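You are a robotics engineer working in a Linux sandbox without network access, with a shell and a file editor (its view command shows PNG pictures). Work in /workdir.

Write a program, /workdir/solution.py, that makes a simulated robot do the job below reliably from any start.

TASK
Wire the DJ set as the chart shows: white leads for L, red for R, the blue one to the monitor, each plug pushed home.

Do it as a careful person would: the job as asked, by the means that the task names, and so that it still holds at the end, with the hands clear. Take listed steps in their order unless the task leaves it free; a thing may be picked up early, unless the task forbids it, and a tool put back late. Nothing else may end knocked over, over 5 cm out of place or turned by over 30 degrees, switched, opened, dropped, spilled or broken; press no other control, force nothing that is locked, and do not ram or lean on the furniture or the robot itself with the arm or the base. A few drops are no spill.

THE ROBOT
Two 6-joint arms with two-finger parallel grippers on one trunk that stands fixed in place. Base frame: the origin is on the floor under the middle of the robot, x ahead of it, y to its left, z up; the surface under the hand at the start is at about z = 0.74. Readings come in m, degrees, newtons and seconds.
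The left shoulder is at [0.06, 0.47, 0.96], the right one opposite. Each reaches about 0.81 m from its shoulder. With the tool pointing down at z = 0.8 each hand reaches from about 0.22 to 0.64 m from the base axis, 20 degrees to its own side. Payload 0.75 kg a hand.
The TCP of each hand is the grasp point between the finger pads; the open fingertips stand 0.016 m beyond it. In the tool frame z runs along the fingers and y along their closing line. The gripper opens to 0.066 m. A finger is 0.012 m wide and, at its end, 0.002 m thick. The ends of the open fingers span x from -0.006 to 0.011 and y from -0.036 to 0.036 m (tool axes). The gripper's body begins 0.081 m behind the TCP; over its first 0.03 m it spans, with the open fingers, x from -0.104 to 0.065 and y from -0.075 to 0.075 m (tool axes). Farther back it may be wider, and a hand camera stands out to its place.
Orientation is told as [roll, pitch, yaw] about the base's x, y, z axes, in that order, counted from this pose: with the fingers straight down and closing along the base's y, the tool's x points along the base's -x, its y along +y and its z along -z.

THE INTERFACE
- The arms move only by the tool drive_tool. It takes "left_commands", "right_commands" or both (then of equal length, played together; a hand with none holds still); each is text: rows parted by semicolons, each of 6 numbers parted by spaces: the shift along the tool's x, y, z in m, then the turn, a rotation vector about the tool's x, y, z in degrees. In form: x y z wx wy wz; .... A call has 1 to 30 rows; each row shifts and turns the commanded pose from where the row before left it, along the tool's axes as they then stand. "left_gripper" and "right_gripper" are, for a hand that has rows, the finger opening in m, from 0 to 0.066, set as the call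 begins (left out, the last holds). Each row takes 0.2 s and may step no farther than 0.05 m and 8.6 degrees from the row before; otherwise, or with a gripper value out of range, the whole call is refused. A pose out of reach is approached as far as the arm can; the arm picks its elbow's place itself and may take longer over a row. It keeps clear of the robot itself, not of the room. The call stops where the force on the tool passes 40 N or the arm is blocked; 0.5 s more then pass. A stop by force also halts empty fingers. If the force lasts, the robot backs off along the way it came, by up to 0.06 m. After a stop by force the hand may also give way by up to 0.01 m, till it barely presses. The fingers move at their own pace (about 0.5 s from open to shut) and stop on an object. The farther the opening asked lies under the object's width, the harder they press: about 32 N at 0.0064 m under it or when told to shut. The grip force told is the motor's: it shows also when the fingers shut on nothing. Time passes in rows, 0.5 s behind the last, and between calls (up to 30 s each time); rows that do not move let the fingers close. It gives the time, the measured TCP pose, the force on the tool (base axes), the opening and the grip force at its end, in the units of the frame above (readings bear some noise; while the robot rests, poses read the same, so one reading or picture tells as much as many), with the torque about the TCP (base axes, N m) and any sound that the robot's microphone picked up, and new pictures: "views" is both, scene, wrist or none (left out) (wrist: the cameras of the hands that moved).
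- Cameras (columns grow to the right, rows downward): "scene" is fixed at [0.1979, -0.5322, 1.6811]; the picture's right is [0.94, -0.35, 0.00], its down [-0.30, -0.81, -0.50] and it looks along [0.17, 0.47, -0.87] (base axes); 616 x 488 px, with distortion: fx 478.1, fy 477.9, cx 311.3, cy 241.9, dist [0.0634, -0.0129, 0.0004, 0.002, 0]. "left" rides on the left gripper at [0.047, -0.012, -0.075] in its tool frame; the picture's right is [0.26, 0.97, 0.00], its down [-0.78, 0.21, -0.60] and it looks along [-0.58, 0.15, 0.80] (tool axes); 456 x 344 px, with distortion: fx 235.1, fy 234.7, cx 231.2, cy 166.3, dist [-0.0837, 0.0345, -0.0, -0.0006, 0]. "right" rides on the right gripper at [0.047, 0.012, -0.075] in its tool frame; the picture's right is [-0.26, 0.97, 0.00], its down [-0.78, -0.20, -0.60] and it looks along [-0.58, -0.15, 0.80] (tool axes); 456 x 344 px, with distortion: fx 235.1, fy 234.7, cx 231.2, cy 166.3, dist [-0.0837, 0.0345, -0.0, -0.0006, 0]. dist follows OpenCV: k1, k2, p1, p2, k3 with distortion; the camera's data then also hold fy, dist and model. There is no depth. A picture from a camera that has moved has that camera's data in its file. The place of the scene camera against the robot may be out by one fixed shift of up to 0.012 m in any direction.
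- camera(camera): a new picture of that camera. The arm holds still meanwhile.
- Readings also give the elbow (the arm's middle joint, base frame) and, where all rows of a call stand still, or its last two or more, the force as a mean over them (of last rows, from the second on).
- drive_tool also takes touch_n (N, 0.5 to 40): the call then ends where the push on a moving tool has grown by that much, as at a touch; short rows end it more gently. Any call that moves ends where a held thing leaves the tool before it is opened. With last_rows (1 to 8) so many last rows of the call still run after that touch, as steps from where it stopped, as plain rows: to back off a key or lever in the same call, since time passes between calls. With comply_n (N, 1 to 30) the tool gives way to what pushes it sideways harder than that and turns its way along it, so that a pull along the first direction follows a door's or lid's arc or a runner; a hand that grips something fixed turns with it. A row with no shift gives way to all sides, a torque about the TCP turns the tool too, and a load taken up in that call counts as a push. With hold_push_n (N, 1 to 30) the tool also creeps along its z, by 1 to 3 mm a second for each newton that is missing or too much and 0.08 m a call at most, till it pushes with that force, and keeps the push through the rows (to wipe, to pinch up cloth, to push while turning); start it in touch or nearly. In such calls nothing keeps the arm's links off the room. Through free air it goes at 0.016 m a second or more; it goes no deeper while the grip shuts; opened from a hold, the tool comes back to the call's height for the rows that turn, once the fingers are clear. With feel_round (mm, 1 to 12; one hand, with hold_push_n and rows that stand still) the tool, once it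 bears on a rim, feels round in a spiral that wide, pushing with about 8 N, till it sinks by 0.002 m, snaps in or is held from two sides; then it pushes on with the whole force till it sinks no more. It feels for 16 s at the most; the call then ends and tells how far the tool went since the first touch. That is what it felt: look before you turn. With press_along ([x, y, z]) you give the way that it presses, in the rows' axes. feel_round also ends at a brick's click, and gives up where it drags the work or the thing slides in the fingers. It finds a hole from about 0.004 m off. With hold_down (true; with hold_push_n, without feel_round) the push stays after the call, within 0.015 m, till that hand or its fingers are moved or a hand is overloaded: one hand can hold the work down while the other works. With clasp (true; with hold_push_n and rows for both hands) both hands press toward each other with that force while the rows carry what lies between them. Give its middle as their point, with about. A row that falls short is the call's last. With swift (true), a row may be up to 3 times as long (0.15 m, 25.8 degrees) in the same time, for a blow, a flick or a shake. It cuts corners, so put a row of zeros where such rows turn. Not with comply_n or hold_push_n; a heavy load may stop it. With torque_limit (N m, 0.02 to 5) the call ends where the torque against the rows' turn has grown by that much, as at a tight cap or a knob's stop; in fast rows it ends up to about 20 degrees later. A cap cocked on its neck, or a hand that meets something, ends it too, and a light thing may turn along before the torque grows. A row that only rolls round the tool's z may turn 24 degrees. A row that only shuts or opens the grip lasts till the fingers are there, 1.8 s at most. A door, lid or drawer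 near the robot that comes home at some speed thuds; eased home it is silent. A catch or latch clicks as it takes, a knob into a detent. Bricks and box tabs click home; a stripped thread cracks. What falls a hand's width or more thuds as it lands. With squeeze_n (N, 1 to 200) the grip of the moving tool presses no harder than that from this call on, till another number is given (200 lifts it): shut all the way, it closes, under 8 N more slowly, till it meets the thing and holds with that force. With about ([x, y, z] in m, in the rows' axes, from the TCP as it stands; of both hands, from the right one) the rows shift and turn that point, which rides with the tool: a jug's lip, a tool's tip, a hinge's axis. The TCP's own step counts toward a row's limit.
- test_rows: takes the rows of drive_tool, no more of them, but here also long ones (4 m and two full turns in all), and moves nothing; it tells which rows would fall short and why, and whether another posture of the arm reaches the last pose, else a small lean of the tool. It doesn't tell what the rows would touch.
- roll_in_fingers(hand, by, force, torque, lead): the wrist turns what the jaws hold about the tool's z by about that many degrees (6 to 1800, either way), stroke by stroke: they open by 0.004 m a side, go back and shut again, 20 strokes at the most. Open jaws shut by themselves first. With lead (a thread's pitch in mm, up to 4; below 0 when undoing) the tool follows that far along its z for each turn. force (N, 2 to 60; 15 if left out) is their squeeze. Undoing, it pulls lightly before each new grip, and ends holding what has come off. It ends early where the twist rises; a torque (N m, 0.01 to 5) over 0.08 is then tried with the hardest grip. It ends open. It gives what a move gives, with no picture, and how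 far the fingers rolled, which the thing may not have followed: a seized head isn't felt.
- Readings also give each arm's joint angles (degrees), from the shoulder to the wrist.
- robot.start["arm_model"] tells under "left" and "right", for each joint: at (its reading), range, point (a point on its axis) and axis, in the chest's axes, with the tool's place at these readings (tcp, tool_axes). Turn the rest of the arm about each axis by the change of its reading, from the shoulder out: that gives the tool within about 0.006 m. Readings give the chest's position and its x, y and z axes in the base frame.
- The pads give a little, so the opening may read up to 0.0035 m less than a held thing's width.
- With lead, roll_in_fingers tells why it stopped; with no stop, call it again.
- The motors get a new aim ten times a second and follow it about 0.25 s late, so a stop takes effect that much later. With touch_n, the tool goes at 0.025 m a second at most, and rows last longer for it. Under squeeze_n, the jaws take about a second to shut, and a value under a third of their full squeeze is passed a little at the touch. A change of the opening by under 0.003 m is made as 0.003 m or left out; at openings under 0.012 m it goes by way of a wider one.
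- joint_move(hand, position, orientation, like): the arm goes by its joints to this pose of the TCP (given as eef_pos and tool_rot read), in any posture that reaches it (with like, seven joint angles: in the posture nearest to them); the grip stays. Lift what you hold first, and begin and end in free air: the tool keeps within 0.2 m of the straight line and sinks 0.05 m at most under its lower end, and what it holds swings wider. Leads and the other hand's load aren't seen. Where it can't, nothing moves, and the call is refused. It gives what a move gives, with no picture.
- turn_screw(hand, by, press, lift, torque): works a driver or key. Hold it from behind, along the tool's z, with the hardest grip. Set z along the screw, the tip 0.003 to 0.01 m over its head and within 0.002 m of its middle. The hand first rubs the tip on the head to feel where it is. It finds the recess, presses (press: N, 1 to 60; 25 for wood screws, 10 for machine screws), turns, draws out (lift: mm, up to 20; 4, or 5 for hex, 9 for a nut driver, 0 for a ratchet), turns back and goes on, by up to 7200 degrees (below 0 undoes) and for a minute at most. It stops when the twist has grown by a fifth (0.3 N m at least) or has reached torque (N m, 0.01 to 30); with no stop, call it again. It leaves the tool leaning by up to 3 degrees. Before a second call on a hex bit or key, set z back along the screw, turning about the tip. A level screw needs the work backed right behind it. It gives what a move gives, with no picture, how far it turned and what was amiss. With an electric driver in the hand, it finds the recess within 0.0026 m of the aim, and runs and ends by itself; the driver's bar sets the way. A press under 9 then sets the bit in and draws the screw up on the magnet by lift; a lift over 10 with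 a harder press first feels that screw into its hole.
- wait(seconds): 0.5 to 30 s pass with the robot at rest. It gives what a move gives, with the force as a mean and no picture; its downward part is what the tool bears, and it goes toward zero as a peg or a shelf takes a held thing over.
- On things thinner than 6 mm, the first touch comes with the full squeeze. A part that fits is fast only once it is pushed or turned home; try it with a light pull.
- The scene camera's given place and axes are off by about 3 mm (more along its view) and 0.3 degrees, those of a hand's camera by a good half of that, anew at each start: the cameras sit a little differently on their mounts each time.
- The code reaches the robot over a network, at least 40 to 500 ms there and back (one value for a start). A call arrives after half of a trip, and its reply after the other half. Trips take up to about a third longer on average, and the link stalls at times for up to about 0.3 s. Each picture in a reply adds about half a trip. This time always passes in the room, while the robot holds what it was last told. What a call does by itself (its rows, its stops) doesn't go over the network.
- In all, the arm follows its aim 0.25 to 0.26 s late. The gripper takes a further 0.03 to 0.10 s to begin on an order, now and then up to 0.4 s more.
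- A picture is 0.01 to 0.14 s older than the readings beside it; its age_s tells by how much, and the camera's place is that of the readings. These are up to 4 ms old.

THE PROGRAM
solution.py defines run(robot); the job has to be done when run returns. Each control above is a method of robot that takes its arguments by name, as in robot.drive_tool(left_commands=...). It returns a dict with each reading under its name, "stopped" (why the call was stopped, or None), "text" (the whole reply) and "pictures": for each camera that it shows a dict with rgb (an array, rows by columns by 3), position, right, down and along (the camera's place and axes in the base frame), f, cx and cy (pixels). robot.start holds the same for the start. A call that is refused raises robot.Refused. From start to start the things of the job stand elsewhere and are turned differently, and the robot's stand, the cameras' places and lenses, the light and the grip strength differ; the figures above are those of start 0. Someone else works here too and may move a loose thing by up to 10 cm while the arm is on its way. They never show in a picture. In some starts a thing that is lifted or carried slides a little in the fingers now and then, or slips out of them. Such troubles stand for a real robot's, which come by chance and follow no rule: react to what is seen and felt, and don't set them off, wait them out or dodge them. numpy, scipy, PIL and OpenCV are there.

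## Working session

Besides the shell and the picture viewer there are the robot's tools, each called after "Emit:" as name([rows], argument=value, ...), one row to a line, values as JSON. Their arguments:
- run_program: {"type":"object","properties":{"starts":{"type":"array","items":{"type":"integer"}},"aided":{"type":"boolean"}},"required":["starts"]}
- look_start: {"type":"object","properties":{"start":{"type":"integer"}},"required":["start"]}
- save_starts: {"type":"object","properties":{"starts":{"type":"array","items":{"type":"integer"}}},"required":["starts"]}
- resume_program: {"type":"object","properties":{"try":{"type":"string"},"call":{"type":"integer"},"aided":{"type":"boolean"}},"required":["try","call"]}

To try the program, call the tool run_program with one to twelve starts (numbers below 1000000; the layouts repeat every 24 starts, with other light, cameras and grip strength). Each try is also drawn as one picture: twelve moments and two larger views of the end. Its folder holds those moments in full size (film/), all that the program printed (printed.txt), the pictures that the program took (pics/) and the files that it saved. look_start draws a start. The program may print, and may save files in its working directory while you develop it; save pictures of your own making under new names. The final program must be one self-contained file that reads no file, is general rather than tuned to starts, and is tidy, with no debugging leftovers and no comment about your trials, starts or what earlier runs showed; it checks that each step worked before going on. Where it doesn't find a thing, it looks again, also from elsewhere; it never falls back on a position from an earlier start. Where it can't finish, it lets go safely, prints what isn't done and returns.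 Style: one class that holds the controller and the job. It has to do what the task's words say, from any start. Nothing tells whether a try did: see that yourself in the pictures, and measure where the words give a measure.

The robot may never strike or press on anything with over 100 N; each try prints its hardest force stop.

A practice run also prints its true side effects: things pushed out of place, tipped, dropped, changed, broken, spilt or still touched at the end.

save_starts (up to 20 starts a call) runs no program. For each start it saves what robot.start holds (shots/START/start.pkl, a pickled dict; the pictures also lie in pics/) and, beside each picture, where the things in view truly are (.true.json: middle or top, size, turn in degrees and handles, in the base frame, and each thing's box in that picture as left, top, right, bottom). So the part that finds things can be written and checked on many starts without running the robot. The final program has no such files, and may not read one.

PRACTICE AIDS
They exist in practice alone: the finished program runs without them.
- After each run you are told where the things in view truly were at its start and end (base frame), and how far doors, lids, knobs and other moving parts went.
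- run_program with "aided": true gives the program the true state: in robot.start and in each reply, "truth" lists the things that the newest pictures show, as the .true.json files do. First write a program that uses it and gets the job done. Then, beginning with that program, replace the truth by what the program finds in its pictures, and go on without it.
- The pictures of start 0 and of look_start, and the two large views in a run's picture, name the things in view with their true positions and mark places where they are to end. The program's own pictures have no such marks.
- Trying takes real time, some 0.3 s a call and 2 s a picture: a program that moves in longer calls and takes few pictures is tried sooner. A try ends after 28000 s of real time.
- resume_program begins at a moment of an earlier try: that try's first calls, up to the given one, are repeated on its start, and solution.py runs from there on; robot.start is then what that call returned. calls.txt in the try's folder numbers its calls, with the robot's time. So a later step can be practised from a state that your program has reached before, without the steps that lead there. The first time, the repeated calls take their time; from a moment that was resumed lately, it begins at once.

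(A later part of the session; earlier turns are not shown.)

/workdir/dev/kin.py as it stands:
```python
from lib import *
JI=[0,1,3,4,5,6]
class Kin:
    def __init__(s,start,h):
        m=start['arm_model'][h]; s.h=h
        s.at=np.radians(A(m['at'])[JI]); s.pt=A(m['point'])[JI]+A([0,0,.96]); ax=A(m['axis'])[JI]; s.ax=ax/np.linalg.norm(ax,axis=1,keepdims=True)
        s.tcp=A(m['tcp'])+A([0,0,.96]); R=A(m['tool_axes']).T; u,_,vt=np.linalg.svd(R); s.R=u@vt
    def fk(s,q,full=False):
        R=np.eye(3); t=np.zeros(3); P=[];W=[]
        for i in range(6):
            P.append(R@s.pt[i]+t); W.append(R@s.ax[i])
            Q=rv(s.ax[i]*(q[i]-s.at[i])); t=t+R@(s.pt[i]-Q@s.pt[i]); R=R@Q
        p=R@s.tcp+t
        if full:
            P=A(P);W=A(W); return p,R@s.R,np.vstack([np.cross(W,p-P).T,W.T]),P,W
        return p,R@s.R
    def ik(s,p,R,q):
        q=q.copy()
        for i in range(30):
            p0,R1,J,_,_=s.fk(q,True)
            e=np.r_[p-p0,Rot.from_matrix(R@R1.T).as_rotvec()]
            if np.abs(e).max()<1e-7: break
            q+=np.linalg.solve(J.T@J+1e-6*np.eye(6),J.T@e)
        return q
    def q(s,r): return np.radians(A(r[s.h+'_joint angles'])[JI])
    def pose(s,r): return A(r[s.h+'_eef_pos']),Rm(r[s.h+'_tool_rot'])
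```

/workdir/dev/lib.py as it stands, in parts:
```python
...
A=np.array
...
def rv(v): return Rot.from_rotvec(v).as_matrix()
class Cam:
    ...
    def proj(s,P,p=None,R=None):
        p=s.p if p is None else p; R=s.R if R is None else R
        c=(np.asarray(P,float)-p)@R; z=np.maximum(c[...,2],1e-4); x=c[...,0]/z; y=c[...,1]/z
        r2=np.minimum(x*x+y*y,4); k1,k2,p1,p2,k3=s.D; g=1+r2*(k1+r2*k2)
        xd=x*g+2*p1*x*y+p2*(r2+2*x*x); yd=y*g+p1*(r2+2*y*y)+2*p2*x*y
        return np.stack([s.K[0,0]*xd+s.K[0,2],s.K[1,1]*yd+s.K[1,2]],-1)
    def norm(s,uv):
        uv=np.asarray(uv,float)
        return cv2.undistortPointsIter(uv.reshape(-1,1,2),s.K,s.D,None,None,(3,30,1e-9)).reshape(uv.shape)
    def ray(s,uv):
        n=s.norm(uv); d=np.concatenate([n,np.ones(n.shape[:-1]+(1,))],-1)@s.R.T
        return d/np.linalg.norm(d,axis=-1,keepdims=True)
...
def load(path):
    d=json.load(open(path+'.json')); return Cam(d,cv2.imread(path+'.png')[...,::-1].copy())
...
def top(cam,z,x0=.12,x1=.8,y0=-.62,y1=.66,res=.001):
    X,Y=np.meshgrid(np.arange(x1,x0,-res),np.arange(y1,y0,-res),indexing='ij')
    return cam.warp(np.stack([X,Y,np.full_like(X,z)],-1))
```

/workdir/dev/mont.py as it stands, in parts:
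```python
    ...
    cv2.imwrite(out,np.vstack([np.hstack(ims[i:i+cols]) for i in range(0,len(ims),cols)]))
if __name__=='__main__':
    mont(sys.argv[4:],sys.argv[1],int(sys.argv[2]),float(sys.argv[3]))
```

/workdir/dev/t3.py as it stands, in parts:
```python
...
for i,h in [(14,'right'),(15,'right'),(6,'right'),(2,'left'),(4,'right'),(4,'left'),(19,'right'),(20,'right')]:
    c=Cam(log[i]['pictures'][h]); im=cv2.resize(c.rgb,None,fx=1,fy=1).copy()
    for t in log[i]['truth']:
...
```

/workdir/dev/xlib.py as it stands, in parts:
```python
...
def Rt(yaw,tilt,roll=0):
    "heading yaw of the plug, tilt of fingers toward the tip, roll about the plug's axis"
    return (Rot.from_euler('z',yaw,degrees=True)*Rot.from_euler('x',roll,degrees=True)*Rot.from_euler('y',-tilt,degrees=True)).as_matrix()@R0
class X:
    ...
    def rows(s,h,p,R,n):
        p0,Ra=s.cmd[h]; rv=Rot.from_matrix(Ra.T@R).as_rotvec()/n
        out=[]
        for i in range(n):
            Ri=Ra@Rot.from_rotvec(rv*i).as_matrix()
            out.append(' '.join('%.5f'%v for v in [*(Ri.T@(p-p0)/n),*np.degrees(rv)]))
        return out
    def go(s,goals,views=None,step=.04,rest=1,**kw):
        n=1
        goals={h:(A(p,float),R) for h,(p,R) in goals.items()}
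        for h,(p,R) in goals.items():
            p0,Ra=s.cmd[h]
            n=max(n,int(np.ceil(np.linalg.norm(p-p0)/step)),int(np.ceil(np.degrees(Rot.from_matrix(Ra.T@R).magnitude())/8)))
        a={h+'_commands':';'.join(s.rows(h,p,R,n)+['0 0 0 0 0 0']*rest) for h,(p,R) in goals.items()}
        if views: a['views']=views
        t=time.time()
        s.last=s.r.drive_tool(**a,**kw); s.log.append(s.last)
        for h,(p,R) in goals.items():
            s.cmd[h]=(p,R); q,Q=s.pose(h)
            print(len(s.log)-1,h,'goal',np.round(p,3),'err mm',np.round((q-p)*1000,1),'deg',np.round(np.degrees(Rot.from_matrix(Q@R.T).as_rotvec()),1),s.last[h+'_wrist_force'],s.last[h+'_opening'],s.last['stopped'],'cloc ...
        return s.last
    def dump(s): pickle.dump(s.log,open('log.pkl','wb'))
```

View /workdir/v/a.png

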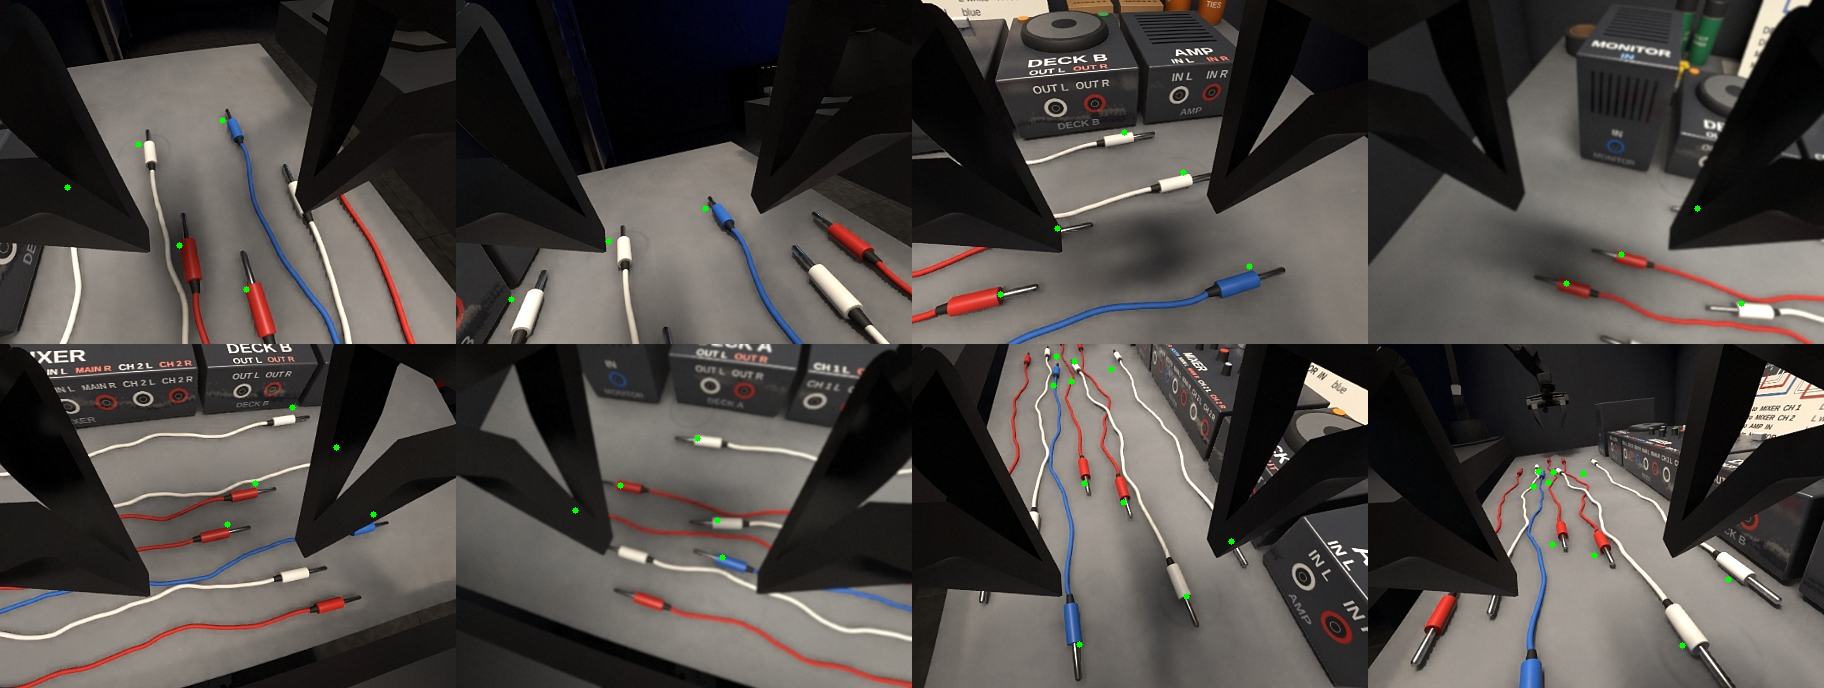

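```bash
cd /workdir; cat > dev/feat0.py <<'EOF'
from kin import *
def colmaps(im):
    f=im.astype(np.float32); r,g,b=f[...,0],f[...,1],f[...,2]
    s=r+g+b+30
    return (r-np.maximum(g,b))/s*3,(b-r)/s*3,f.min(2)
def blobs(cam):
    res=.001; x1,y1=.6,.66
    im=top(cam,.747,.14,x1,-.62,y1,res)
    X,Y=np.meshgrid(np.arange(x1,.14,-res),np.arange(y1,-.62,-res),indexing='ij')
    P=np.stack([X,Y,X*0+.747],-1); d=P-cam.p; dist=np.linalg.norm(d,axis=-1)
    ok=(d@cam.R[:,2]>.6*dist)&(-d[...,2]>.55*dist)
    red,blue,w=colmaps(im)
    bg=cv2.morphologyEx(cv2.GaussianBlur(w,(0,0),1),cv2.MORPH_OPEN,cv2.getStructuringElement(2,(29,29)))
    out=[]
    for name,m in [('red',red>.5),('blue',blue>.45),('white',(w>bg*1.25+12))]:
        m=cv2.morphologyEx((m&ok).astype(np.uint8),cv2.MORPH_OPEN,cv2.getStructuringElement(2,(10,10)),anchor=(-1,-1)) if 0 else cv2.morphologyEx((m&ok).astype(np.uint8),cv2.MORPH_OPEN,cv2.getStructuringElement(2,(11,11)))
        n,lab,st,ce=cv2.connectedComponentsWithStats(m)
        for i in range(1,n):
            pts=np.argwhere(lab==i); ev=np.sqrt(np.linalg.eigvalsh(np.cov(pts.T))*12)
            if 29<ev[1]<48 and 11<ev[0]<22:
                p=A([x1-ce[i][1]*res,y1-ce[i][0]*res,.747]); out.append((name,p,cam.proj(p),ev))
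    return out
def rings(cam):
    im=cv2.resize(cam.rgb,None,fx=3,fy=3,interpolation=cv2.INTER_CUBIC)
    red,blue,w=colmaps(im)
    bg=cv2.morphologyEx(cv2.GaussianBlur(w,(0,0),2),cv2.MORPH_OPEN,np.ones((45,45)))
    out=[]
    for name,m in [('red',red>.45),('blue',blue>.45),('white',w>bg*1.6+20)]:
        cs,hi=cv2.findContours(m.astype(np.uint8),cv2.RETR_CCOMP,cv2.CHAIN_APPROX_NONE)
        for c,h in zip(cs,hi[0] if hi is not None else []):
            if h[3]<0 or len(c)<40: continue
            o=cs[h[3]]; e1=cv2.fitEllipse(c); e2=cv2.fitEllipse(o)
            a1=np.pi/4*e1[1][0]*e1[1][1]; a2=np.pi/4*e2[1][0]*e2[1][1]
            if abs(cv2.contourArea(c)/a1-1)>.03 or abs(cv2.contourArea(o)/a2-1)>.03 or np.hypot(*np.subtract(e1[0],e2[0]))>2.5: continue
            uv=((A(e1[0])+A(e2[0]))/2+.5)/3-.5
            d=cam.ray(uv); t=(.775-cam.p[2])/d[2]
            size=max(e2[1])/3
            out.append((name,uv,size,max(e1[1])/3))
    return out
if __name__=='__main__':
    for s in [0,1,12,18]:
        log=pickle.load(open(f'runs/005_start{s}/log.pkl','rb')); F={}
        for i,r in enumerate(log):
            for h,d in r['pictures'].items():
                c=Cam(d); F[i,h]=(blobs(c),rings(c) if h!='scene' else [])
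        pickle.dump(F,open(f'dev/F{s}.pkl','wb'))
        print(s,[(k[0],len(v[0]),len(v[1])) for k,v in F.items() if k[1]=='left'],[(k[0],len(v[0]),len(v[1])) for k,v in F.items() if k[1]=='right'])
        print(np.median([b[3] for v in F.values() for b in v[0]],0))
        for i,h in [(8,'left'),(8,'right'),(11,'left'),(11,'right')]:
            c=Cam(log[i]['pictures'][h])
            for name,uv,so,si in F[i,h][1]:
                n=c.norm(uv); z=.022*235/so; print(i,h,name,(c.p+c.R@np.r_[n,1]*z).round(3),round(si/so,2))
EOF
python3 dev/feat0.py
```

```text
0 [(0, 6, 4), (1, 2, 0), (2, 3, 1), (3, 6, 4), (4, 9, 4), (5, 5, 2), (6, 4, 1), (7, 5, 3), (8, 0, 1), (9, 1, 2), (10, 2, 2), (11, 0, 3), (12, 4, 4), (13, 4, 1), (14, 5, 0), (15, 2, 1), (16, 3, 0), (17, 3, 1), (18, 9, 5), (19, 6, 1), (20, 2, 1), (21, 3, 1)] [(0, 6, 1), (1, 1, 1), (2, 6, 4), (3, 5, 4), (4, 6, 5), (5, 5, 6), (6, 4, 6), (7, 4, 7), (8, 2, 6), (9, 1, 6), (10, 1, 9), (11, 1, 7), (12, 1, 4), (13, 5, 4), (14, 4, 0), (15, 3, 0), (16, 2, 0), (17, 7, 4), (18, 6, 9), (19, 4, 5), (20, 1, 2), (21, 5, 4)]
[14.09114194 36.21080564]
8 left blue [0.485 0.365 0.799] 0.52
8 right red [ 0.488 -0.307  0.792] 0.58
8 right white [ 0.814 -0.321  0.746] 0.67
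8 right white [ 0.794 -0.213  0.753] 0.66
8 right white [ 0.806 -0.353  0.685] 0.81
8 right white [ 0.8   -0.244  0.691] 0.78
8 right white [ 0.494 -0.269  0.792] 0.68
11 left red [0.489 0.191 0.8  ] 0.47
11 left white [0.492 0.228 0.799] 0.63
11 left white [0.492 0.12  0.797] 0.62
11 right red [ 0.485 -0.169  0.792] 0.58
11 right red [ 0.49  -0.096  0.793] 0.57
11 right white [ 0.798 -0.255  0.688] 0.77
11 right white [ 0.814 -0.149  0.686] 0.79
11 right white [ 0.499 -0.133  0.789] 0.69
11 right white [ 0.814 -0.042  0.69 ] 0.82
11 right white [0.491 0.046 0.798] 0.69
1 [(0, 6, 2), (1, 3, 1), (2, 7, 3), (3, 6, 5), (4, 7, 2), (5, 9, 2), (6, 6, 4), (7, 4, 4), (8, 5, 2), (9, 1, 5), (10, 1, 4), (11, 1, 5), (12, 3, 4), (13, 3, 2), (14, 3, 0), (15, 2, 0), (16, 0, 0), (17, 8, 3), (18, 6, 7), (19, 6, 2), (20, 4, 3), (21, 6, 3)] [(0, 9, 3), (1, 0, 0), (2, 4, 2), (3, 8, 5), (4, 6, 3), (5, 5, 2), (6, 3, 2), (7, 4, 3), (8, 2, 3), (9, 2, 3), (10, 0, 5), (11, 2, 5), (12, 2, 3), (13, 3, 1), (14, 1, 0), (15, 1, 0), (16, 2, 0), (17, 4, 2), (18, 5, 6), (19, 5, 1), (20, 3, 2), (21, 5, 2)]
[15.29181777 36.55739229]
8 left red [0.522 0.322 0.802] 0.48
8 left white [0.538 0.36  0.8  ] 0.64
8 right red [ 0.526 -0.288  0.796] 0.55
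8 right white [ 0.933 -0.307  0.692] 0.78
8 right white [ 0.532 -0.251  0.797] 0.67
11 left red [0.518 0.283 0.809] 0.46
11 left red [0.518 0.183 0.805] 0.51
11 left blue [0.532 0.146 0.8  ] 0.62
11 left white [0.532 0.221 0.804] 0.64
11 left white [0.522 0.11  0.801] 0.64
11 right red [ 0.517 -0.134  0.794] 0.52
11 right white [ 0.524 -0.224  0.789] 0.67
11 right white [ 0.903 -0.154  0.686] 0.79
11 right white [ 0.88  -0.021  0.756] 0.61
11 right white [ 0.529 -0.096  0.793] 0.67
12 [(0, 12, 3), (1, 2, 0), (2, 4, 4), (3, 8, 4), (4, 8, 4), (5, 6, 4), (6, 3, 3), (7, 7, 4), (8, 0, 2), (9, 0, 7), (10, 2, 6), (11, 1, 2), (12, 2, 3), (13, 4, 2), (14, 7, 2), (15, 3, 0), (16, 2, 0), (17, 4, 4), (18, 7, 5), (19, 7, 2), (20, 3, 1), (21, 4, 3)] [(0, 10, 5), (1, 1, 0), (2, 3, 3), (3, 7, 4), (4, 8, 4), (5, 8, 4), (6, 3, 2), (7, 2, 2), (8, 1, 1), (9, 3, 2), (10, 4, 3), (11, 0, 3), (12, 2, 2), (13, 5, 4), (14, 6, 1), (15, 2, 0), (16, 2, 0), (17, 3, 3), (18, 9, 6), (19, 5, 1), (20, 3, 3), (21, 2, 3)]
[14.90849178 36.85939308]
8 left white [0.58  0.534 0.649] 0.65
8 left white [0.594 0.46  0.648] 0.62
8 right white [ 0.466 -0.35   0.806] 0.64
11 left white [0.668 0.356 0.768] 0.62
11 left white [0.449 0.144 0.795] 0.67
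11 right red [ 0.465 -0.126  0.802] 0.54
11 right white [ 0.461 -0.196  0.809] 0.64
11 right white [ 0.466 -0.088  0.798] 0.64
18 [(0, 9, 4), (1, 2, 1), (2, 6, 4), (3, 4, 8), (4, 4, 7), (5, 8, 4), (6, 4, 3), (7, 2, 6), (8, 1, 2), (9, 0, 4), (10, 3, 5), (11, 0, 5), (12, 3, 5), (13, 4, 3), (14, 4, 0), (15, 2, 0), (16, 3, 0), (17, 7, 4), (18, 6, 7), (19, 7, 4), (20, 5, 4), (21, 5, 4)] [(0, 8, 4), (1, 0, 0), (2, 4, 2), (3, 8, 4), (4, 9, 4), (5, 4, 3), (6, 4, 2), (7, 6, 3), (8, 1, 3), (9, 2, 3), (10, 4, 4), (11, 1, 7), (12, 1, 4), (13, 3, 1), (14, 4, 0), (15, 1, 0), (16, 2, 0), (17, 3, 2), (18, 5, 5), (19, 4, 2), (20, 1, 2), (21, 4, 2)]
[14.21808624 35.81897943]
8 left red [0.538 0.351 0.798] 0.51
8 left white [0.544 0.39  0.798] 0.65
8 right red [ 0.538 -0.311  0.792] 0.54
8 right white [ 0.942 -0.363  0.682] 0.77
8 right white [ 0.548 -0.274  0.789] 0.68
11 left red [0.536 0.212 0.798] 0.56
11 left red [0.536 0.105 0.796] 0.57
11 left blue [0.545 0.176 0.796] 0.58
11 left white [0.539 0.25  0.798] 0.65
11 left white [0.548 0.138 0.794] 0.66
11 right red [ 0.539 -0.159  0.794] 0.53
11 right red [ 0.543 -0.051  0.793] 0.54
11 right blue [0.53  0.077 0.797] 0.56
11 right white [ 0.954 -0.225  0.683] 0.77
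11 right white [ 0.931 -0.086  0.748] 0.62
11 right white [ 0.553 -0.122  0.79 ] 0.67
11 right white [0.967 0.092 0.681] 0.82
```

```bash
cd /workdir; cat > dev/ba0.py <<'EOF'
from kin import *
import sys
np.set_printoptions(suppress=True,linewidth=200,precision=2)
COL='blue white red white red blue white red white red white red white red'.split()
def truths(log):
    T={}
    for r in log:
        th=r.get('truth',[])
        for i,t in enumerate(th):
            if t['name'].endswith('lead') : lead=t
            if 'plug' in t['name']:
                c=A(t['centre']); e=min((A(k) for k in lead['corners']),key=lambda k:np.linalg.norm(k-c))
                if np.linalg.norm(e-c)<.04: T[tuple(t['centre'])]=(t['name'].split()[0],c,(c-e)/np.linalg.norm(c-e))
    return list(T.values())
MASS=[0,0,0,0,0,0]
def grav(k,q):
    p,R,J,P,W=k.fk(q,True)
    pts=[(1,(P[1]+P[2])/2,.8),(2,(P[2]+P[4])/2,.75),(4,P[5],.45),(5,p-R[:,2]*.08,.5)]
    t=np.zeros(6)
    for j,c,m in pts:
        for i in range(j+1): t[i]+=W[i]@np.cross(c-P[i],[0,0,-9.81*m])
    return t
def run(s,mode,verbose=False):
    log=pickle.load(open(f'runs/005_start{s}/log.pkl','rb')); F=pickle.load(open(f'dev/F{s}.pkl','rb')); T=truths(log)
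    K={h:Kin(log[0],h) for h in ['left','right']}; V=[]
    for (i,h),(bl,ri) in F.items():
        if h=='scene': continue
        k=K[h]; c=Cam(log[i]['pictures'][h]); p,R=k.pose(log[i]); q=k.ik(p,R,k.q(log[i]))
        qp=k.q(log[max(i-1,0)])
        V.append(dict(i=i,h=h,c=c,q=q,mp=R.T@(c.p-p),mR=R.T@c.R,g=grav(k,q),sg=np.tanh((q-qp)/.02),bl=bl,ri=ri))
    xm,ym={0:(.535,0.0),1:(.585,.135),12:(.49,.03),18:(.585,.135)}[s]
    ry=A([.36,.275,.228,.141,.094,.047,0,-.047,-.094,-.141,-.228,-.275,-.372,-.42])+ym
    rings=np.stack([ry*0+xm,ry,ry*0+.78],1)
    NP=6+6+6+6+6
    def pose(v,x):
        a=x[:NP] if v['h']=='left' else x[NP:2*NP]
        q=v['q']+a[:6]
        if 'g' in mode: q=q+a[12:18]*v['g']
        if 'b' in mode: q=q+a[18:24]*v['sg']
        if 't' in mode: q=q+a[24:30]*np.tanh(v['g']/.1)
        p,R=K[v['h']].fk(q)
        return p+R@(v['mp']+a[6:9]),R@rv(a[9:12])@v['mR']
    x=np.r_[np.zeros(2*NP),rings.ravel(),-.009]
    sig=np.tile(np.r_[[.03]*6,[.002]*3,[.004]*3,[.01]*6,[.01]*6,[.01]*6],2)
    for it,gate in enumerate([.03,.02,.012,.008,.006]):
        obs=[]
        rings=x[2*NP:-1].reshape(-1,3)
        for v in V:
            p,R=pose(v,x); c=v['c']; o=[]
            for name,_,uv,_ in v['bl']:
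                d=R@np.r_[c.norm(uv),1]; w=p+d*(.747-p[2])/d[2]
                e=[(np.linalg.norm((t[1]+x[-1]*t[2]-w)[:2]),j) for j,t in enumerate(T) if t[0]==name]
                if min(e)[0]<gate: o.append((0,min(e)[1],uv))
            if it>=2:
              for name,uv,so,si in v['ri']:
                w=p+R@np.r_[c.norm(uv),1]*.028*235/so
                if abs(w[0]-xm)>.09: continue
                d=w-p; d/=np.linalg.norm(d)
                e=[(np.linalg.norm(np.cross(rings[j]-p,d)),j) for j in range(14) if COL[j]==name]
                if min(e)[0]<(gate*2.5 if it<4 else gate): o.append((1,min(e)[1],uv))
            obs.append(o)
        def res(x,ret=False):
            rings=x[2*NP:-1].reshape(-1,3); out=[];per=[]
            for v,o in zip(V,obs):
                if not o: per.append(np.zeros((0,2))); continue
                p,R=pose(v,x)
                P=A([rings[j] if t else T[j][1]+x[-1]*T[j][2] for t,j,_ in o])
                e=v['c'].proj(P,p,R)-A([u for _,_,u in o]); out.append(e.ravel()); per.append(e)
            if ret: return per
            return np.r_[np.concatenate(out),x[:2*NP]/sig,(rings-np.stack([ry*0+xm,ry,ry*0+.78],1)).ravel()/.05]
        x=least_squares(res,x,loss='soft_l1',x_scale=.01,max_nfev=8).x
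    per=res(x,True); e=np.linalg.norm(np.vstack(per),axis=1)
    print(s,mode,'n',len(e),'median',np.median(e).round(2),'p90',np.percentile(e,90).round(2),'body off',x[-1].round(4))
    for a in (x[:NP],x[NP:2*NP]):
        print('  dq',np.degrees(a[:6]),'mount',a[6:9]*1000,np.degrees(a[9:12]))
        print('     g',np.degrees(a[12:18]),'b',np.degrees(a[18:24]),'t',np.degrees(a[24:30]))
    if verbose:
        print((x[2*NP:-1].reshape(-1,3)*1000).T.round(1))
        print(' '.join(f"{v['i']}{v['h'][0]}:{p.mean(0).round(1)}" for v,p in zip(V,per) if len(p)))
if __name__=='__main__':
    for m in sys.argv[2].split(','): run(int(sys.argv[1]),m,len(sys.argv)>3)
EOF
(python3 dev/ba0.py 0 o,g,gbt > /tmp/o1 &  python3 dev/ba0.py 18 o,g,gbt > /tmp/o2; wait); cat /tmp/o1 /tmp/o2
```

```text
0 o n 175 median 0.64 p90 1.94 body off -0.0088
  dq [ 0.33  0.62  0.17 -0.75 -1.23  1.82] mount [-1.12  0.8  -1.05] [-0.1   0.42 -0.05]
     g [-0. -0. -0. -0. -0. -0.] b [-0. -0. -0. -0.  0.  0.] t [-0.  0.  0.  0. -0. -0.]
  dq [ 0.9   0.95 -0.62 -3.15  0.11  0.53] mount [-1.65  0.89  2.37] [ 0.13 -0.06 -0.  ]
     g [ 0.  0. -0.  0.  0. -0.] b [ 0.  0.  0.  0.  0. -0.] t [-0. -0.  0. -0.  0. -0.]
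0 g n 159 median 0.84 p90 2.08 body off -0.0114
  dq [ 0.51  0.32 -0.21 -0.64 -1.43  1.03] mount [-0.6   0.07  1.16] [-0.01  0.18 -0.81]
     g [ 0.   -0.04  0.19  0.55  0.21 -0.  ] b [-0.  0.  0. -0.  0. -0.] t [-0.  0. -0. -0. -0.  0.]
  dq [ 1.14  0.23 -0.18 -2.92 -0.59  0.29] mount [-1.43  2.91  6.13] [ 0.6  -0.21  0.28]
     g [ 0.   -0.1   0.13  0.27  0.24 -0.  ] b [-0. -0. -0.  0.  0.  0.] t [ 0. -0. -0. -0.  0.  0.]
0 gbt n 175 median 0.64 p90 1.69 body off -0.0094
  dq [ 0.26  0.13 -0.29 -0.65 -1.36  1.84] mount [-0.5   0.87  0.72] [-0.09  0.27  0.02]
     g [ 0.    0.    0.24  1.18 -0.35 -0.  ] b [ 0.1   0.06  0.03  0.08 -0.05  0.32] t [-0.    0.02 -0.1  -0.11  0.03 -0.  ]
  dq [ 0.98  0.58 -0.52 -3.08  0.06  0.65] mount [-1.74  0.44  3.82] [ 0.13 -0.1  -0.07]
     g [ 0.   -0.02  0.07  0.15  0.15  0.  ] b [-0.01  0.02  0.03 -0.04  0.01  0.04] t [-0.    0.19 -0.2   0.08  0.1   0.  ]
18 o n 226 median 0.53 p90 1.38 body off -0.0115
  dq [ 0.48  0.51  0.04  0.09 -1.91 -0.29] mount [ 3.51  0.35 -0.79] [ 0.18 -0.32 -0.  ]
     g [-0.  0.  0. -0.  0. -0.] b [-0.  0. -0.  0. -0.  0.] t [-0.  0.  0.  0.  0. -0.]
  dq [ 1.29  0.79 -0.39 -3.04 -0.93  2.21] mount [ 2.71  1.71 -2.02] [ 0.06 -0.03  0.02]
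     g [-0.  0.  0.  0. -0.  0.] b [ 0.  0.  0.  0. -0.  0.] t [ 0.  0.  0. -0. -0.  0.]
18 g n 226 median 0.51 p90 1.38 body off -0.0112
  dq [ 0.41  0.4  -0.23  0.1  -2.02 -0.39] mount [ 3.53  0.29 -0.65] [ 0.15 -0.37 -0.  ]
     g [ 0.    0.02  0.12  0.33 -0.16 -0.  ] b [ 0.  0. -0.  0.  0. -0.] t [-0. -0. -0.  0.  0.  0.]
  dq [ 1.32  1.03 -0.44 -3.   -0.96  2.45] mount [ 2.2   1.07 -2.22] [ 0.06  0.04 -0.18]
     g [-0.   -0.04  0.02  0.32  0.05  0.  ] b [-0.  0.  0.  0. -0.  0.] t [-0. -0.  0. -0. -0. -0.]
18 gbt n 222 median 0.47 p90 1.37 body off -0.0109
  dq [ 0.4   0.12 -0.04  0.09 -1.96 -0.33] mount [ 3.89  0.5  -0.32] [ 0.18 -0.41  0.02]
     g [ 0.    0.04  0.08  0.4  -0.1  -0.  ] b [ 0.05 -0.    0.01  0.07 -0.02  0.09] t [-0.    0.05 -0.04 -0.05  0.01 -0.  ]
  dq [ 1.2   0.35 -0.21 -3.01 -1.1   1.82] mount [ 2.11  1.83 -1.27] [0.09 0.06 0.28]
     g [ 0.   -0.    0.05 -0.09 -0.13  0.  ] b [ 0.    0.01 -0.01  0.   -0.03  0.  ] t [ 0.    0.19 -0.1   0.16  0.06  0.  ]
```

```bash
cd /workdir; (for s in 0 1; do python3 dev/ba0.py $s gbt v; done > /tmp/o1 &  for s in 12 18; do python3 dev/ba0.py $s gbt v; done > /tmp/o2; wait); cat /tmp/o1 /tmp/o2 | grep -v "  g \[" | cut -c1-900
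```

```text
0 gbt n 175 median 0.64 p90 1.69 body off -0.0094
  dq [ 0.26  0.13 -0.29 -0.65 -1.36  1.84] mount [-0.5   0.87  0.72] [-0.09  0.27  0.02]
  dq [ 0.98  0.58 -0.52 -3.08  0.06  0.65] mount [-1.74  0.44  3.82] [ 0.13 -0.1  -0.07]
[[ 518.8  532.7  534.3  524.   534.7  535.   530.5  521.5  526.   526.2  526.5  526.3  532.3  526.7]
 [ 369.8  270.3  225.9  102.1   91.8   47.   -19.2  -76.8 -120.3 -165.2 -252.9 -298.1 -377.3 -448.5]
 [ 780.6  779.6  778.5  781.   782.4  780.   776.3  784.4  780.6  780.6  780.5  780.6  784.1  780.2]]
0r:[ 0.  -0.3] 0l:[-0.7  0. ] 1r:[0.  0.2] 1l:[0.6 1.5] 2r:[-0.2 -0.2] 2l:[0.7 1. ] 3r:[0.1 0.4] 3l:[0.2 0.5] 4r:[-0.2 -0. ] 4l:[-0.2 -0.6] 5r:[0.4 0. ] 5l:[-0.2 -0.6] 6r:[ 0.1 -0.2] 6l:[-0.2 -0.3] 7r:[0.2 0.3] 7l:[0.6 0.3] 8r:[ 0.2 -0.5] 8l:[ 0.3 -0.4] 9r:[2.6 0.1] 9l:[-0.2  0.6] 10r:[-0.6  0.6] 10l:[3.9 2.9] 11r:[-0.3 -0.1] 12r:[0.1 0.2] 12l:[-0.6 -0.2] 13r:[ 0.1 -0.2] 13l:[ 0.1 -0.2] 14r:[-1.3 -0. ] 14l:[1.3 0.4] 15r:[ 0.1 -0.5] 15l:[ 1.  -0.9] 16l:[-1.  -0.5] 17r:[0.2 0.1] 17l:[0.1 0.3] 18r:[0.1 0.3] 18l:[0.2 0.2] 19r:[ 0.2 -0.3] 19l:[-0.2 -0.2] 20r:[ 0.1 -0.6] 20l:[-0.5 -0.6] 21r:[-0.1 -0.1] 21l:[ 0.9 -0.4]
1 gbt n 211 median 0.6 p90 1.21 body off -0.0102
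  dq [-1.25 -0.05  0.27  2.6  -0.45  0.8 ] mount [-1.01  3.28  3.39] [-0.13 -0.02 -0.04]
  dq [-1.25  0.5  -0.91  0.65  2.07 -2.54] mount [ 1.74  3.1  -1.41] [-0.02  0.03 -0.82]
[[ 565.2  577.3  574.9  576.7  577.4  584.6  575.8  577.4  574.5  576.7  575.2  575.2  577.6  579.8]
 [ 519.   388.3  342.   255.   209.5  176.5  119.9   73.6   30.6  -12.8 -101.7 -146.2 -255.5 -301.4]
 [ 782.2  781.3  782.3  781.5  781.1  778.5  782.1  781.3  782.8  782.5  783.4  783.8  783.9  783. ]]
0r:[0.8 0.3] 0l:[-0.7 -0.4] 2r:[ 0.4 -0.1] 2l:[-0.4  0.1] 3r:[-0.5  0.1] 3l:[ 0.5 -0.1] 4r:[-0.7  0. ] 4l:[ 0.3 -0.1] 5r:[-0.   0.3] 5l:[-0.   0.4] 6r:[ 0.1 -0.3] 6l:[ 0.  -0.2] 7r:[-0.1  0.2] 7l:[-0.4 -0.2] 8r:[-0.2  0.2] 8l:[-0.3  0. ] 9r:[-0.1 -0.3] 9l:[-0. -0.] 10r:[-0.6 -0.3] 10l:[0.3 0. ] 11r:[-0.2  0. ] 11l:[0.  0.1] 12r:[-0.3  0.2] 12l:[0.1 0. ] 13r:[ 0.5 -0.7] 13l:[-0.2 -0. ] 14l:[-0.7  0.4] 15r:[ 4.1 -3.1] 16r:[1.2 0.8] 17r:[ 0.4 -0.4] 17l:[-0.1 -0.2] 18r:[ 0.  -0.2] 18l:[ 0.2 -0. ] 19r:[-0.5  0.5] 19l:[0.3 0. ] 20r:[0.5 0.8] 20l:[-0.3  0.8] 21r:[ 0.1 -0. ] 21l:[-0.   0.1]
12 gbt n 111 median 1.57 p90 3.6 body off -0.0058
  dq [-0.46 -0.11  0.15  2.15  0.09 -0.26] mount [ 3.55  1.31 -6.9 ] [0.54 0.14 0.21]
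  dq [ 0.46  0.16 -0.12  0.9  -1.31  0.66] mount [ 1.11 -4.45 -1.79] [-0.43 -0.08  0.57]
[[ 490.   478.3  479.9  484.6  485.5  490.   488.9  490.   489.2  477.2  475.1  476.4  479.6  481. ]
 [ 390.   295.3  251.5  162.7  115.2   77.    28.4  -17.   -63.4 -115.3 -203.7 -247.7 -352.3 -397.5]
 [ 780.   777.1  774.3  778.9  778.7  780.   780.5  780.   780.   766.7  777.5  778.6  782.   783.6]]
0l:[-0.3 -1. ] 2l:[-1.4 -0.1] 3r:[ 3.1 -1. ] 3l:[ 0.3 -0.6] 4r:[-0.3 -0.7] 4l:[-1.2  2.1] 5r:[-0.2  0. ] 5l:[-1.3  0.5] 6r:[-2.   2.9] 6l:[1.3 2.1] 7r:[ 0.3 -1.1] 7l:[-1.   2.4] 8r:[ 1.3 -0.2] 9r:[2.2 1. ] 9l:[ 3.8 -0.2] 10r:[-3. -1.] 11r:[-2.1 -0.6] 12r:[-0.5  0.9] 12l:[ 4.  -2.6] 13r:[-0.4 -1.1] 13l:[0.5 0.1] 14l:[-0.4  0.5] 17r:[-0.7  0.3] 17l:[ 0.3 -0.6] 18r:[1.1 0.4] 18l:[ 0.3 -0.7] 19r:[ 0.9 -0.3] 19l:[ 0.5 -0.1] 20r:[-1.1 -1.4] 21r:[0.  0.1] 21l:[-2.  -0.5]
18 gbt n 222 median 0.47 p90 1.37 body off -0.0109
  dq [ 0.4   0.12 -0.04  0.09 -1.96 -0.33] mount [ 3.89  0.5  -0.32] [ 0.18 -0.41  0.02]
  dq [ 1.2   0.35 -0.21 -3.01 -1.1   1.82] mount [ 2.11  1.83 -1.27] [0.09 0.06 0.28]
[[ 575.7  577.2  577.3  577.1  577.6  576.8  576.1  576.9  576.6  577.3  577.2  578.2  578.4  578.5]
 [ 508.   386.9  341.9  254.4  209.5  164.7  119.9   74.5   29.9  -14.4 -101.5 -146.4 -251.5 -296.4]
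 [ 781.9  780.3  780.   779.3  778.6  778.6  779.1  777.6  780.5  779.2  779.1  779.   778.9  778.9]]
0r:[-0.1 -0.1] 0l:[-0.1  0.4] 2r:[0.1 0. ] 2l:[0.5 0.2] 3r:[-0.   0.2] 3l:[-0.5  0.2] 4r:[-0.  -0.1] 4l:[-0.3 -0.3] 5r:[ 0.1 -0.1] 5l:[-0.2 -0.4] 6r:[-0.1 -0.1] 6l:[0.1 0.2] 7r:[-0.1  0.3] 7l:[ 0.1 -0.4] 8r:[ 0.3 -0.3] 8l:[-0.3 -0. ] 9r:[-0.1  0. ] 9l:[0.2 0.3] 10r:[-0.2  0.8] 10l:[-0.1  0.2] 11r:[-0.1 -0.1] 11l:[0.2 0.5] 12r:[0.1 0.2] 12l:[-0.8  0. ] 13r:[-0.2 -0.2] 13l:[-0.  0.] 14r:[ 0.4 -0.3] 14l:[1.8 0.5] 16r:[-0.8 -1.5] 16l:[ 1.4 -1.2] 17r:[-0.3  0.2] 17l:[0.4 0.4] 18r:[0.1 0.3] 18l:[0.2 0.3] 19r:[ 0.3 -0.3] 19l:[-0.9 -0.2] 20r:[ 0.1 -0.3] 20l:[ 0.3 -0.9] 21r:[-0.1 -0.3] 21l:[ 0.2 -0.2]
```

```bash
cd /workdir; cat > dev/ylib.py <<'EOF'
import numpy as np, pickle, time
from kin import *
from xlib import Rt
np.set_printoptions(suppress=True,linewidth=200,precision=2)
W=np.radians([.1,.85,.6,.4,.35,.1])
class Y:
    def __init__(s,robot,dq=None,start0=None):
        s.r=robot; s.last=robot.start; s.log=[robot.start]; s.f=open('out.txt','w')
        s.K={h:Kin(start0 or robot.start,h) for h in('left','right')}
        s.dq={h:np.radians(dq[h]) if dq else np.zeros(6) for h in s.K}
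        s.u={h:s.q(h) for h in s.K}
    def pr(s,*a): print(len(s.log)-1,*a,file=s.f,flush=True)
    def q(s,h): k=s.K[h]; return k.ik(*k.pose(s.last),k.q(s.last))
    def pose(s,h): return s.K[h].fk(s.q(h)+s.dq[h])
    def ik(s,h,p,R,q=None): return s.K[h].ik(A(p,float),R,(s.q(h) if q is None else q)+s.dq[h])-s.dq[h]
    def send(s,h,us,grip=None,**kw):
        k=s.K[h]; rows=[]; p0,Ra=k.fk(s.u[h])
        for u in us:
            p,R=k.fk(u); rows.append(' '.join('%.6f'%v for v in [*(Ra.T@(p-p0)),*np.degrees(Rot.from_matrix(Ra.T@R).as_rotvec())])); p0,Ra=p,R
        if grip is not None: kw[h+'_gripper']=grip
        s.last=s.r.drive_tool(**{h+'_commands':';'.join(rows)},**kw); s.log.append(s.last); s.u[h]=us[-1].copy()
        s.last['_u']=s.u[h].copy(); s.last['_h']=h
        return s.last
    def path(s,h,u1,step=.04):
        k=s.K[h]; u0=s.u[h]
        for n in range(1,60):
            us=[u0+(u1-u0)*(i+1)/n for i in range(n)]; P=[k.fk(u) for u in [u0]+us]
            if all(np.linalg.norm(a[0]-b[0])<step and Rot.from_matrix(a[1].T@b[1]).magnitude()<.14 for a,b in zip(P,P[1:])): return us
    def go(s,h,p,R,step=.04,comp=True,rest=1,**kw):
        q=s.q(h); t=q
        p0,Ra=s.pose(h); d=Rot.from_matrix(Ra.T@R).as_rotvec()
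        for f in np.linspace(0,1,9)[1:]: t=s.ik(h,p0+(A(p)-p0)*f,Ra@rv(d*f),t)
        u=t+W*np.clip((t-q)/np.radians(.1),-1,1)*comp
        us=s.path(h,u,step)
        s.send(h,us+[us[-1]]*rest,**kw); s.rep(h,p,R)
    def rep(s,h,p,R):
        pm,Rr=s.pose(h); l=s.last
        s.pr(h[0],'err',(pm-p)*1000,np.degrees(Rot.from_matrix(Rr@R.T).as_rotvec()).round(1),'u-y',np.degrees(s.u[h]-s.q(h)),'F',l[h+'_wrist_force'],'op',l[h+'_opening'],l[h+'_gripper_force'],l['stopped'] or '',l['clock'],[k+':'+str(v) for k,v in l.items() if 'sound' in k or 'hear' in k])
    def dump(s): pickle.dump(s.log,open('log.pkl','wb'))
EOF
cat > solution.py <<'EOF'
import sys; sys.path.insert(0,'/workdir/dev')
from ylib import *
def run(robot):
    y=Y(robot); h='right'
    p=A([.47,-.2,.85]); R=Rt(0,15)
    y.go(h,p,R)
    for j in [0,1,2,3,4,5]:
        y.pr('joint',j)
        u0=y.u[h].copy(); q0=y.q(h)
        out=[]
        for d in [2.5,2.7,2.9,3.1,2.5,2.1,1.7,1.3,1.0,0.8,0.6,0.4,0]:
            u=u0.copy(); u[j]+=np.radians(d); y.send(h,[u,u]); out.append(np.degrees(u-y.q(h))[j])
        y.pr(A(out))
    rng=np.random.default_rng(0)
    for i in range(6):
        g=p+rng.normal(size=3)*.02
        y.go(h,g,R); y.go(h,g,R); y.go(h,g,R)
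    y.pr('dither')
    for i in range(6):
        g=p+rng.normal(size=3)*.02
        t=y.ik(h,g,R); us=y.path(h,t)
        for a in [2.2,-1.8,1.5,-1.25,1.1,-1.0]: us+= [t+W*a]*2
        y.send(h,us+[t]); y.rep(h,g,R)
    y.dump()
EOF
```

```text
(no output)
```

Emit:
run_program(starts=[0,3])

```text
start 0: the program crashed; ended at 123 s after 98 calls; force stops 0; side effects: none; picture: runs/006_start0/film.png
truly, at the start (base frame, m): white lead middle [0.482, -0.047, 0.743]; white plug middle [0.465, 0.237, 0.747], turned 8.0 degrees; white plug middle [0.499, -0.33, 0.747], turned 8.0 degrees; red lead middle [0.387, 0.043, 0.743]; red plug middle [0.376, 0.326, 0.747], turned 33.0 degrees; red plug middle [0.389, -0.238, 0.747], turned 7.0 degrees; white lead middle [0.395, -0.094, 0.744]; white plug middle [0.355, 0.187, 0.747], turned 12.0 degrees; white plug middle [0.421, -0.378, 0.747], turned -176.0 degrees; red lead middle [0.335, 0.096, 0.743]; red plug middle [0.328, 0.38, 0.747], turned 176.0 degrees; red plug middle [0.342, -0.188, 0.747], turned 177.0 degrees; blue lead middle [0.307, -0.113, 0.743]; blue plug middle [0.311, 0.172, 0.747], turned 0.0 degrees; blue plug middle [0.31, -0.396, 0.747], turned 178.0 degrees; white lead middle [0.282, 0.008, 0.743]
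truly, at the end (base frame, m): white lead middle [0.482, -0.047, 0.743]; white plug middle [0.465, 0.237, 0.747], turned 8.0 degrees; white plug middle [0.499, -0.33, 0.747], turned 8.0 degrees; red lead middle [0.387, 0.043, 0.743]; red plug middle [0.376, 0.326, 0.747], turned 33.0 degrees; red plug middle [0.389, -0.238, 0.747], turned 7.0 degrees; white lead middle [0.395, -0.094, 0.744]; white plug middle [0.355, 0.187, 0.747], turned 12.0 degrees; white plug middle [0.421, -0.378, 0.747], turned -176.0 degrees; red lead middle [0.335, 0.096, 0.743]; red plug middle [0.328, 0.38, 0.747], turned 176.0 degrees; red plug middle [0.342, -0.188, 0.747], turned 177.0 degrees; blue lead middle [0.307, -0.113, 0.743]; blue plug middle [0.311, 0.172, 0.747], turned 0.0 degrees; blue plug middle [0.31, -0.396, 0.747], turned 178.0 degrees; white lead middle [0.282, 0.008, 0.743]
Traceback (most recent call last):
  File "solution.py", line 23, in run
    y.send(h,us+[t]); y.rep(h,g,R)
    ~~~~~~^^^^^^^^^^
  File "/workdir/dev/ylib.py", line 21, in send
    s.last=s.r.drive_tool(**{h+'_commands':';'.join(rows)},**kw); s.log.append(s.last); s.u[h]=us[-1].copy()
           ~~~~~~~~~~~~~~^^^^^^^^^^^^^^^^^^^^^^^^^^^^^^^^^^^^^^^
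Refused: row 5 steps farther than a row can; nothing moved

start 3: the program crashed; ended at 98 s after 98 calls; force stops 0; side effects: none; picture: runs/006_start3/film.png
truly, at the start (base frame, m): white lead middle [0.464, -0.063, 0.743]; white plug middle [0.471, 0.221, 0.747], turned 3.0 degrees; white plug middle [0.457, -0.347, 0.747], turned 4.0 degrees; red lead middle [0.494, 0.094, 0.743]; red plug middle [0.496, 0.379, 0.747], turned 172.0 degrees; red plug middle [0.495, -0.189, 0.747], turned 3.0 degrees; white lead middle [0.396, -0.029, 0.743]; white plug middle [0.403, 0.254, 0.747], turned 150.0 degrees; white plug middle [0.407, -0.313, 0.747], turned 9.0 degrees; red lead middle [0.356, 0.189, 0.743]; red plug middle [0.382, 0.471, 0.747], turned 172.0 degrees; red plug middle [0.345, -0.093, 0.747], turned 178.0 degrees; blue lead middle [0.3, 0.15, 0.743]; blue plug middle [0.298, 0.435, 0.747], turned 5.0 degrees; blue plug middle [0.3, -0.133, 0.747], turned 178.0 degrees; white lead middle [0.366, 0.082, 0.743]
truly, at the end (base frame, m): white lead middle [0.464, -0.063, 0.743]; white plug middle [0.471, 0.221, 0.747], turned 3.0 degrees; white plug middle [0.457, -0.347, 0.747], turned 4.0 degrees; red lead middle [0.494, 0.094, 0.743]; red plug middle [0.496, 0.379, 0.747], turned 172.0 degrees; red plug middle [0.495, -0.189, 0.747], turned 3.0 degrees; white lead middle [0.396, -0.029, 0.743]; white plug middle [0.403, 0.254, 0.747], turned 150.0 degrees; white plug middle [0.407, -0.313, 0.747], turned 9.0 degrees; red lead middle [0.356, 0.189, 0.743]; red plug middle [0.382, 0.471, 0.747], turned 172.0 degrees; red plug middle [0.345, -0.093, 0.747], turned 178.0 degrees; blue lead middle [0.3, 0.15, 0.743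]; blue plug middle [0.298, 0.435, 0.747], turned 5.0 degrees; blue plug middle [0.3, -0.133, 0.747], turned 178.0 degrees; white lead middle [0.366, 0.082, 0.743]
Traceback (most recent call last):
  File "solution.py", line 23, in run
    y.send(h,us+[t]); y.rep(h,g,R)
    ~~~~~~^^^^^^^^^^
  File "/workdir/dev/ylib.py", line 21, in send
    s.last=s.r.drive_tool(**{h+'_commands':';'.join(rows)},**kw); s.log.append(s.last); s.u[h]=us[-1].copy()
           ~~~~~~~~~~~~~~^^^^^^^^^^^^^^^^^^^^^^^^^^^^^^^^^^^^^^^
Refused: row 4 steps farther than a row can; nothing moved
```

```bash
cd /workdir; cat runs/006_start0/out.txt | cut -c1-140; head -13 runs/006_start3/out.txt | cut -c1-140
```

```text
1 r err [-1.7 -0.4 -2.3] [-0.2  0.5  0. ] u-y [-0.12  0.65  0.54 -0.65 -0.58  0.3 ] F [1.4, 2.0, 2.8] op 0.0659 0.0  2.1 []
1 joint 0
14 [ 0.3   0.18  0.19  0.19 -0.12 -0.15 -0.19 -0.17 -0.06 -0.18 -0.17 -0.23 -0.22]
14 joint 1
27 [ 0.62  0.63  0.75  0.66  0.02 -0.36 -0.73 -1.14 -1.35 -1.54 -1.59 -1.74 -1.35]
27 joint 2
40 [ 0.4   0.37  0.4   0.52 -0.1  -0.2  -0.06 -0.34 -0.24 -0.42 -0.22 -0.41 -0.25]
40 joint 3
53 [-0.06  0.15  0.24  0.32 -0.5   0.04 -0.47 -0.37 -0.11 -0.33 -0.21 -0.41 -0.49]
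53 joint 4
66 [ 0.32  0.28  0.14  0.31 -0.49 -0.48 -0.33 -0.38 -0.48 -0.63 -0.11 -0.32 -0.35]
66 joint 5
79 [ 0.37  0.59  0.43  0.65  0.06  0.05 -0.12  0.37  0.32  0.11 -0.08  0.07 -0.29]
80 r err [-2.41 -0.36 -4.91] [-0.3  0.6  0. ] u-y [-0.19 -1.27 -0.85  0.26  0.36 -0.1 ] F [-1.0, 0.8, -4.0] op 0.0659 0.0  100.6 []
81 r err [ 0.19 -0.46 -2.91] [-0.2  0.3 -0.1] u-y [-0.03 -1.28 -0.44 -0.45 -0.05  0.05] F [-1.8, -1.0, -3.4] op 0.0659 0.1  101.8 []
82 r err [-0.61 -1.26 -4.01] [-0.4  0.2 -0.1] u-y [ 0.06 -1.23  0.41  0.11 -0.14 -0.24] F [6.0, 3.4, -0.9] op 0.0659 0.1  103.1 []
83 r err [-1.8  -0.59 -6.73] [-0.4  0.5 -0.1] u-y [-0.19 -1.52  0.36  0.53 -0.11 -0.41] F [5.4, 4.6, -1.9] op 0.0659 0.0  104.4 []
84 r err [-1.6  -0.79 -5.53] [-0.3  0.7 -0.1] u-y [-0.06 -1.45 -0.66  0.17  0.28 -0.01] F [-0.4, -0.1, -3.4] op 0.0659 0.0  105.7 []
85 r err [-0.8  -0.59 -4.43] [-0.4  0.5 -0.1] u-y [ 0.01 -1.43 -0.22 -0.37 -0.42 -0.02] F [-1.1, -0.3, -1.9] op 0.0659 0.1  106.9 []
86 r err [-0.38 -0.74 -0.63] [-0.4  0.4 -0.3] u-y [ 0.09  0.61 -0.21  0.14 -0.39 -0.1 ] F [-5.1, -3.8, 0.5] op 0.0659 0.1  108.4 []
87 r err [-1.18 -0.04 -2.73] [-0.1  0.4  0.2] u-y [-0.01 -1.11  0.56 -0.1  -0.38  0.22] F [4.4, 4.0, -0.7] op 0.0659 0.2  109.6 []
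88 r err [-0.18 -1.04 -2.13] [-0.4  0.1  0.3] u-y [ 0.01 -1.06 -0.28 -0.16 -0.12  0.3 ] F [0.3, -1.3, -2.4] op 0.0659 0.2  110.9 []
89 r err [-0.69 -1.93 -4.43] [-0.6  0.2  0.2] u-y [ 0.12 -1.28  0.34  0.04 -0.18  0.08] F [5.1, 4.1, -1.1] op 0.0659 0.0  112.3 []
90 r err [-0.89  0.07 -2.43] [-0.2  0.6 -0.4] u-y [ 0.   -1.29 -0.3   0.09 -0.14 -0.13] F [-1.1, -1.1, -3.1] op 0.0659 0.1  113.6 []
91 r err [-0.99 -1.53 -3.23] [-0.5  0.4  0.1] u-y [ 0.01 -1.2   0.53 -0.28 -0.54 -0.04] F [5.3, 3.3, -1.9] op 0.0659 0.1  114.8 []
92 r err [-1.2  -1.92 -1.78] [-0.4 -0.   0.2] u-y [ 0.08  0.84  0.17  0.06 -0.18 -0.06] F [0.3, 0.8, 2.3] op 0.0659 0.0  116.3 []
93 r err [-0.2   0.28  0.62] [-0.1  0.1 -0.2] u-y [-0.1  -0.06 -0.41  0.39 -0.02 -0.32] F [-3.2, -3.0, -1.6] op 0.0659 0.1  117.5 []
94 r err [-1.7  -1.02 -1.68] [-0.2  0.2  0.2] u-y [-0.1  -0.07  0.25 -0.05 -0.23  0.1 ] F [3.7, 2.4, -0.1] op 0.0659 0.1  118.8 []
95 r err [-1.55  0.59 -0.57] [ 0.   0.1 -0.1] u-y [-0.27  0.89 -0.77  0.4   0.37 -0.38] F [-4.5, -4.0, 0.4] op 0.0659 0.0  120.1 []
96 r err [1.05 0.99 1.03] [ 0.  -0.1 -0. ] u-y [-0.15  0.23 -0.24  0.05 -0.15 -0.14] F [-5.4, -2.7, 0.4] op 0.0659 0.0  121.3 []
97 r err [-1.15 -0.11 -1.27] [0.2 0.3 0.1] u-y [ 0.03 -0.71  0.39 -0.27 -0.19  0.34] F [4.5, 3.9, -0.7] op 0.0659 0.1  122.6 []
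97 dither
1 r err [-0.5 -0.6 -3.5] [-0.2  0.4  0.1] u-y [-0.03  0.44  0.62 -0.58 -0.34  0.22] F [1.1, 0.9, 3.0] op 0.066 0.1  2.4 []
1 joint 0
14 [ 0.27  0.25  0.15  0.14 -0.1  -0.26 -0.01 -0.01  0.05 -0.13 -0.12 -0.13 -0.21]
14 joint 1
27 [ 0.57  0.59  0.58  0.58 -0.03 -0.39 -0.76 -1.17 -1.4  -1.45 -1.37 -1.5  -1.46]
27 joint 2
40 [ 0.42  0.16  0.03  0.19 -0.41 -0.51 -0.21 -0.52 -0.3  -0.11  0.07 -0.04 -0.19]
40 joint 3
53 [-0.47 -0.28 -0.42 -0.3  -0.45 -0.61 -0.66 -0.67 -0.76 -0.36 -0.55 -0.5  -0.67]
53 joint 4
66 [ 0.29  0.45 -0.16 -0.   -0.16 -0.35 -0.38 -0.43 -0.1  -0.26 -0.52 -0.02 -0.47]
66 joint 5
79 [ 0.52  0.48  0.68  0.51  0.17  0.13 -0.08 -0.39 -0.69 -0.06 -0.26 -0.58 -0.28]
```

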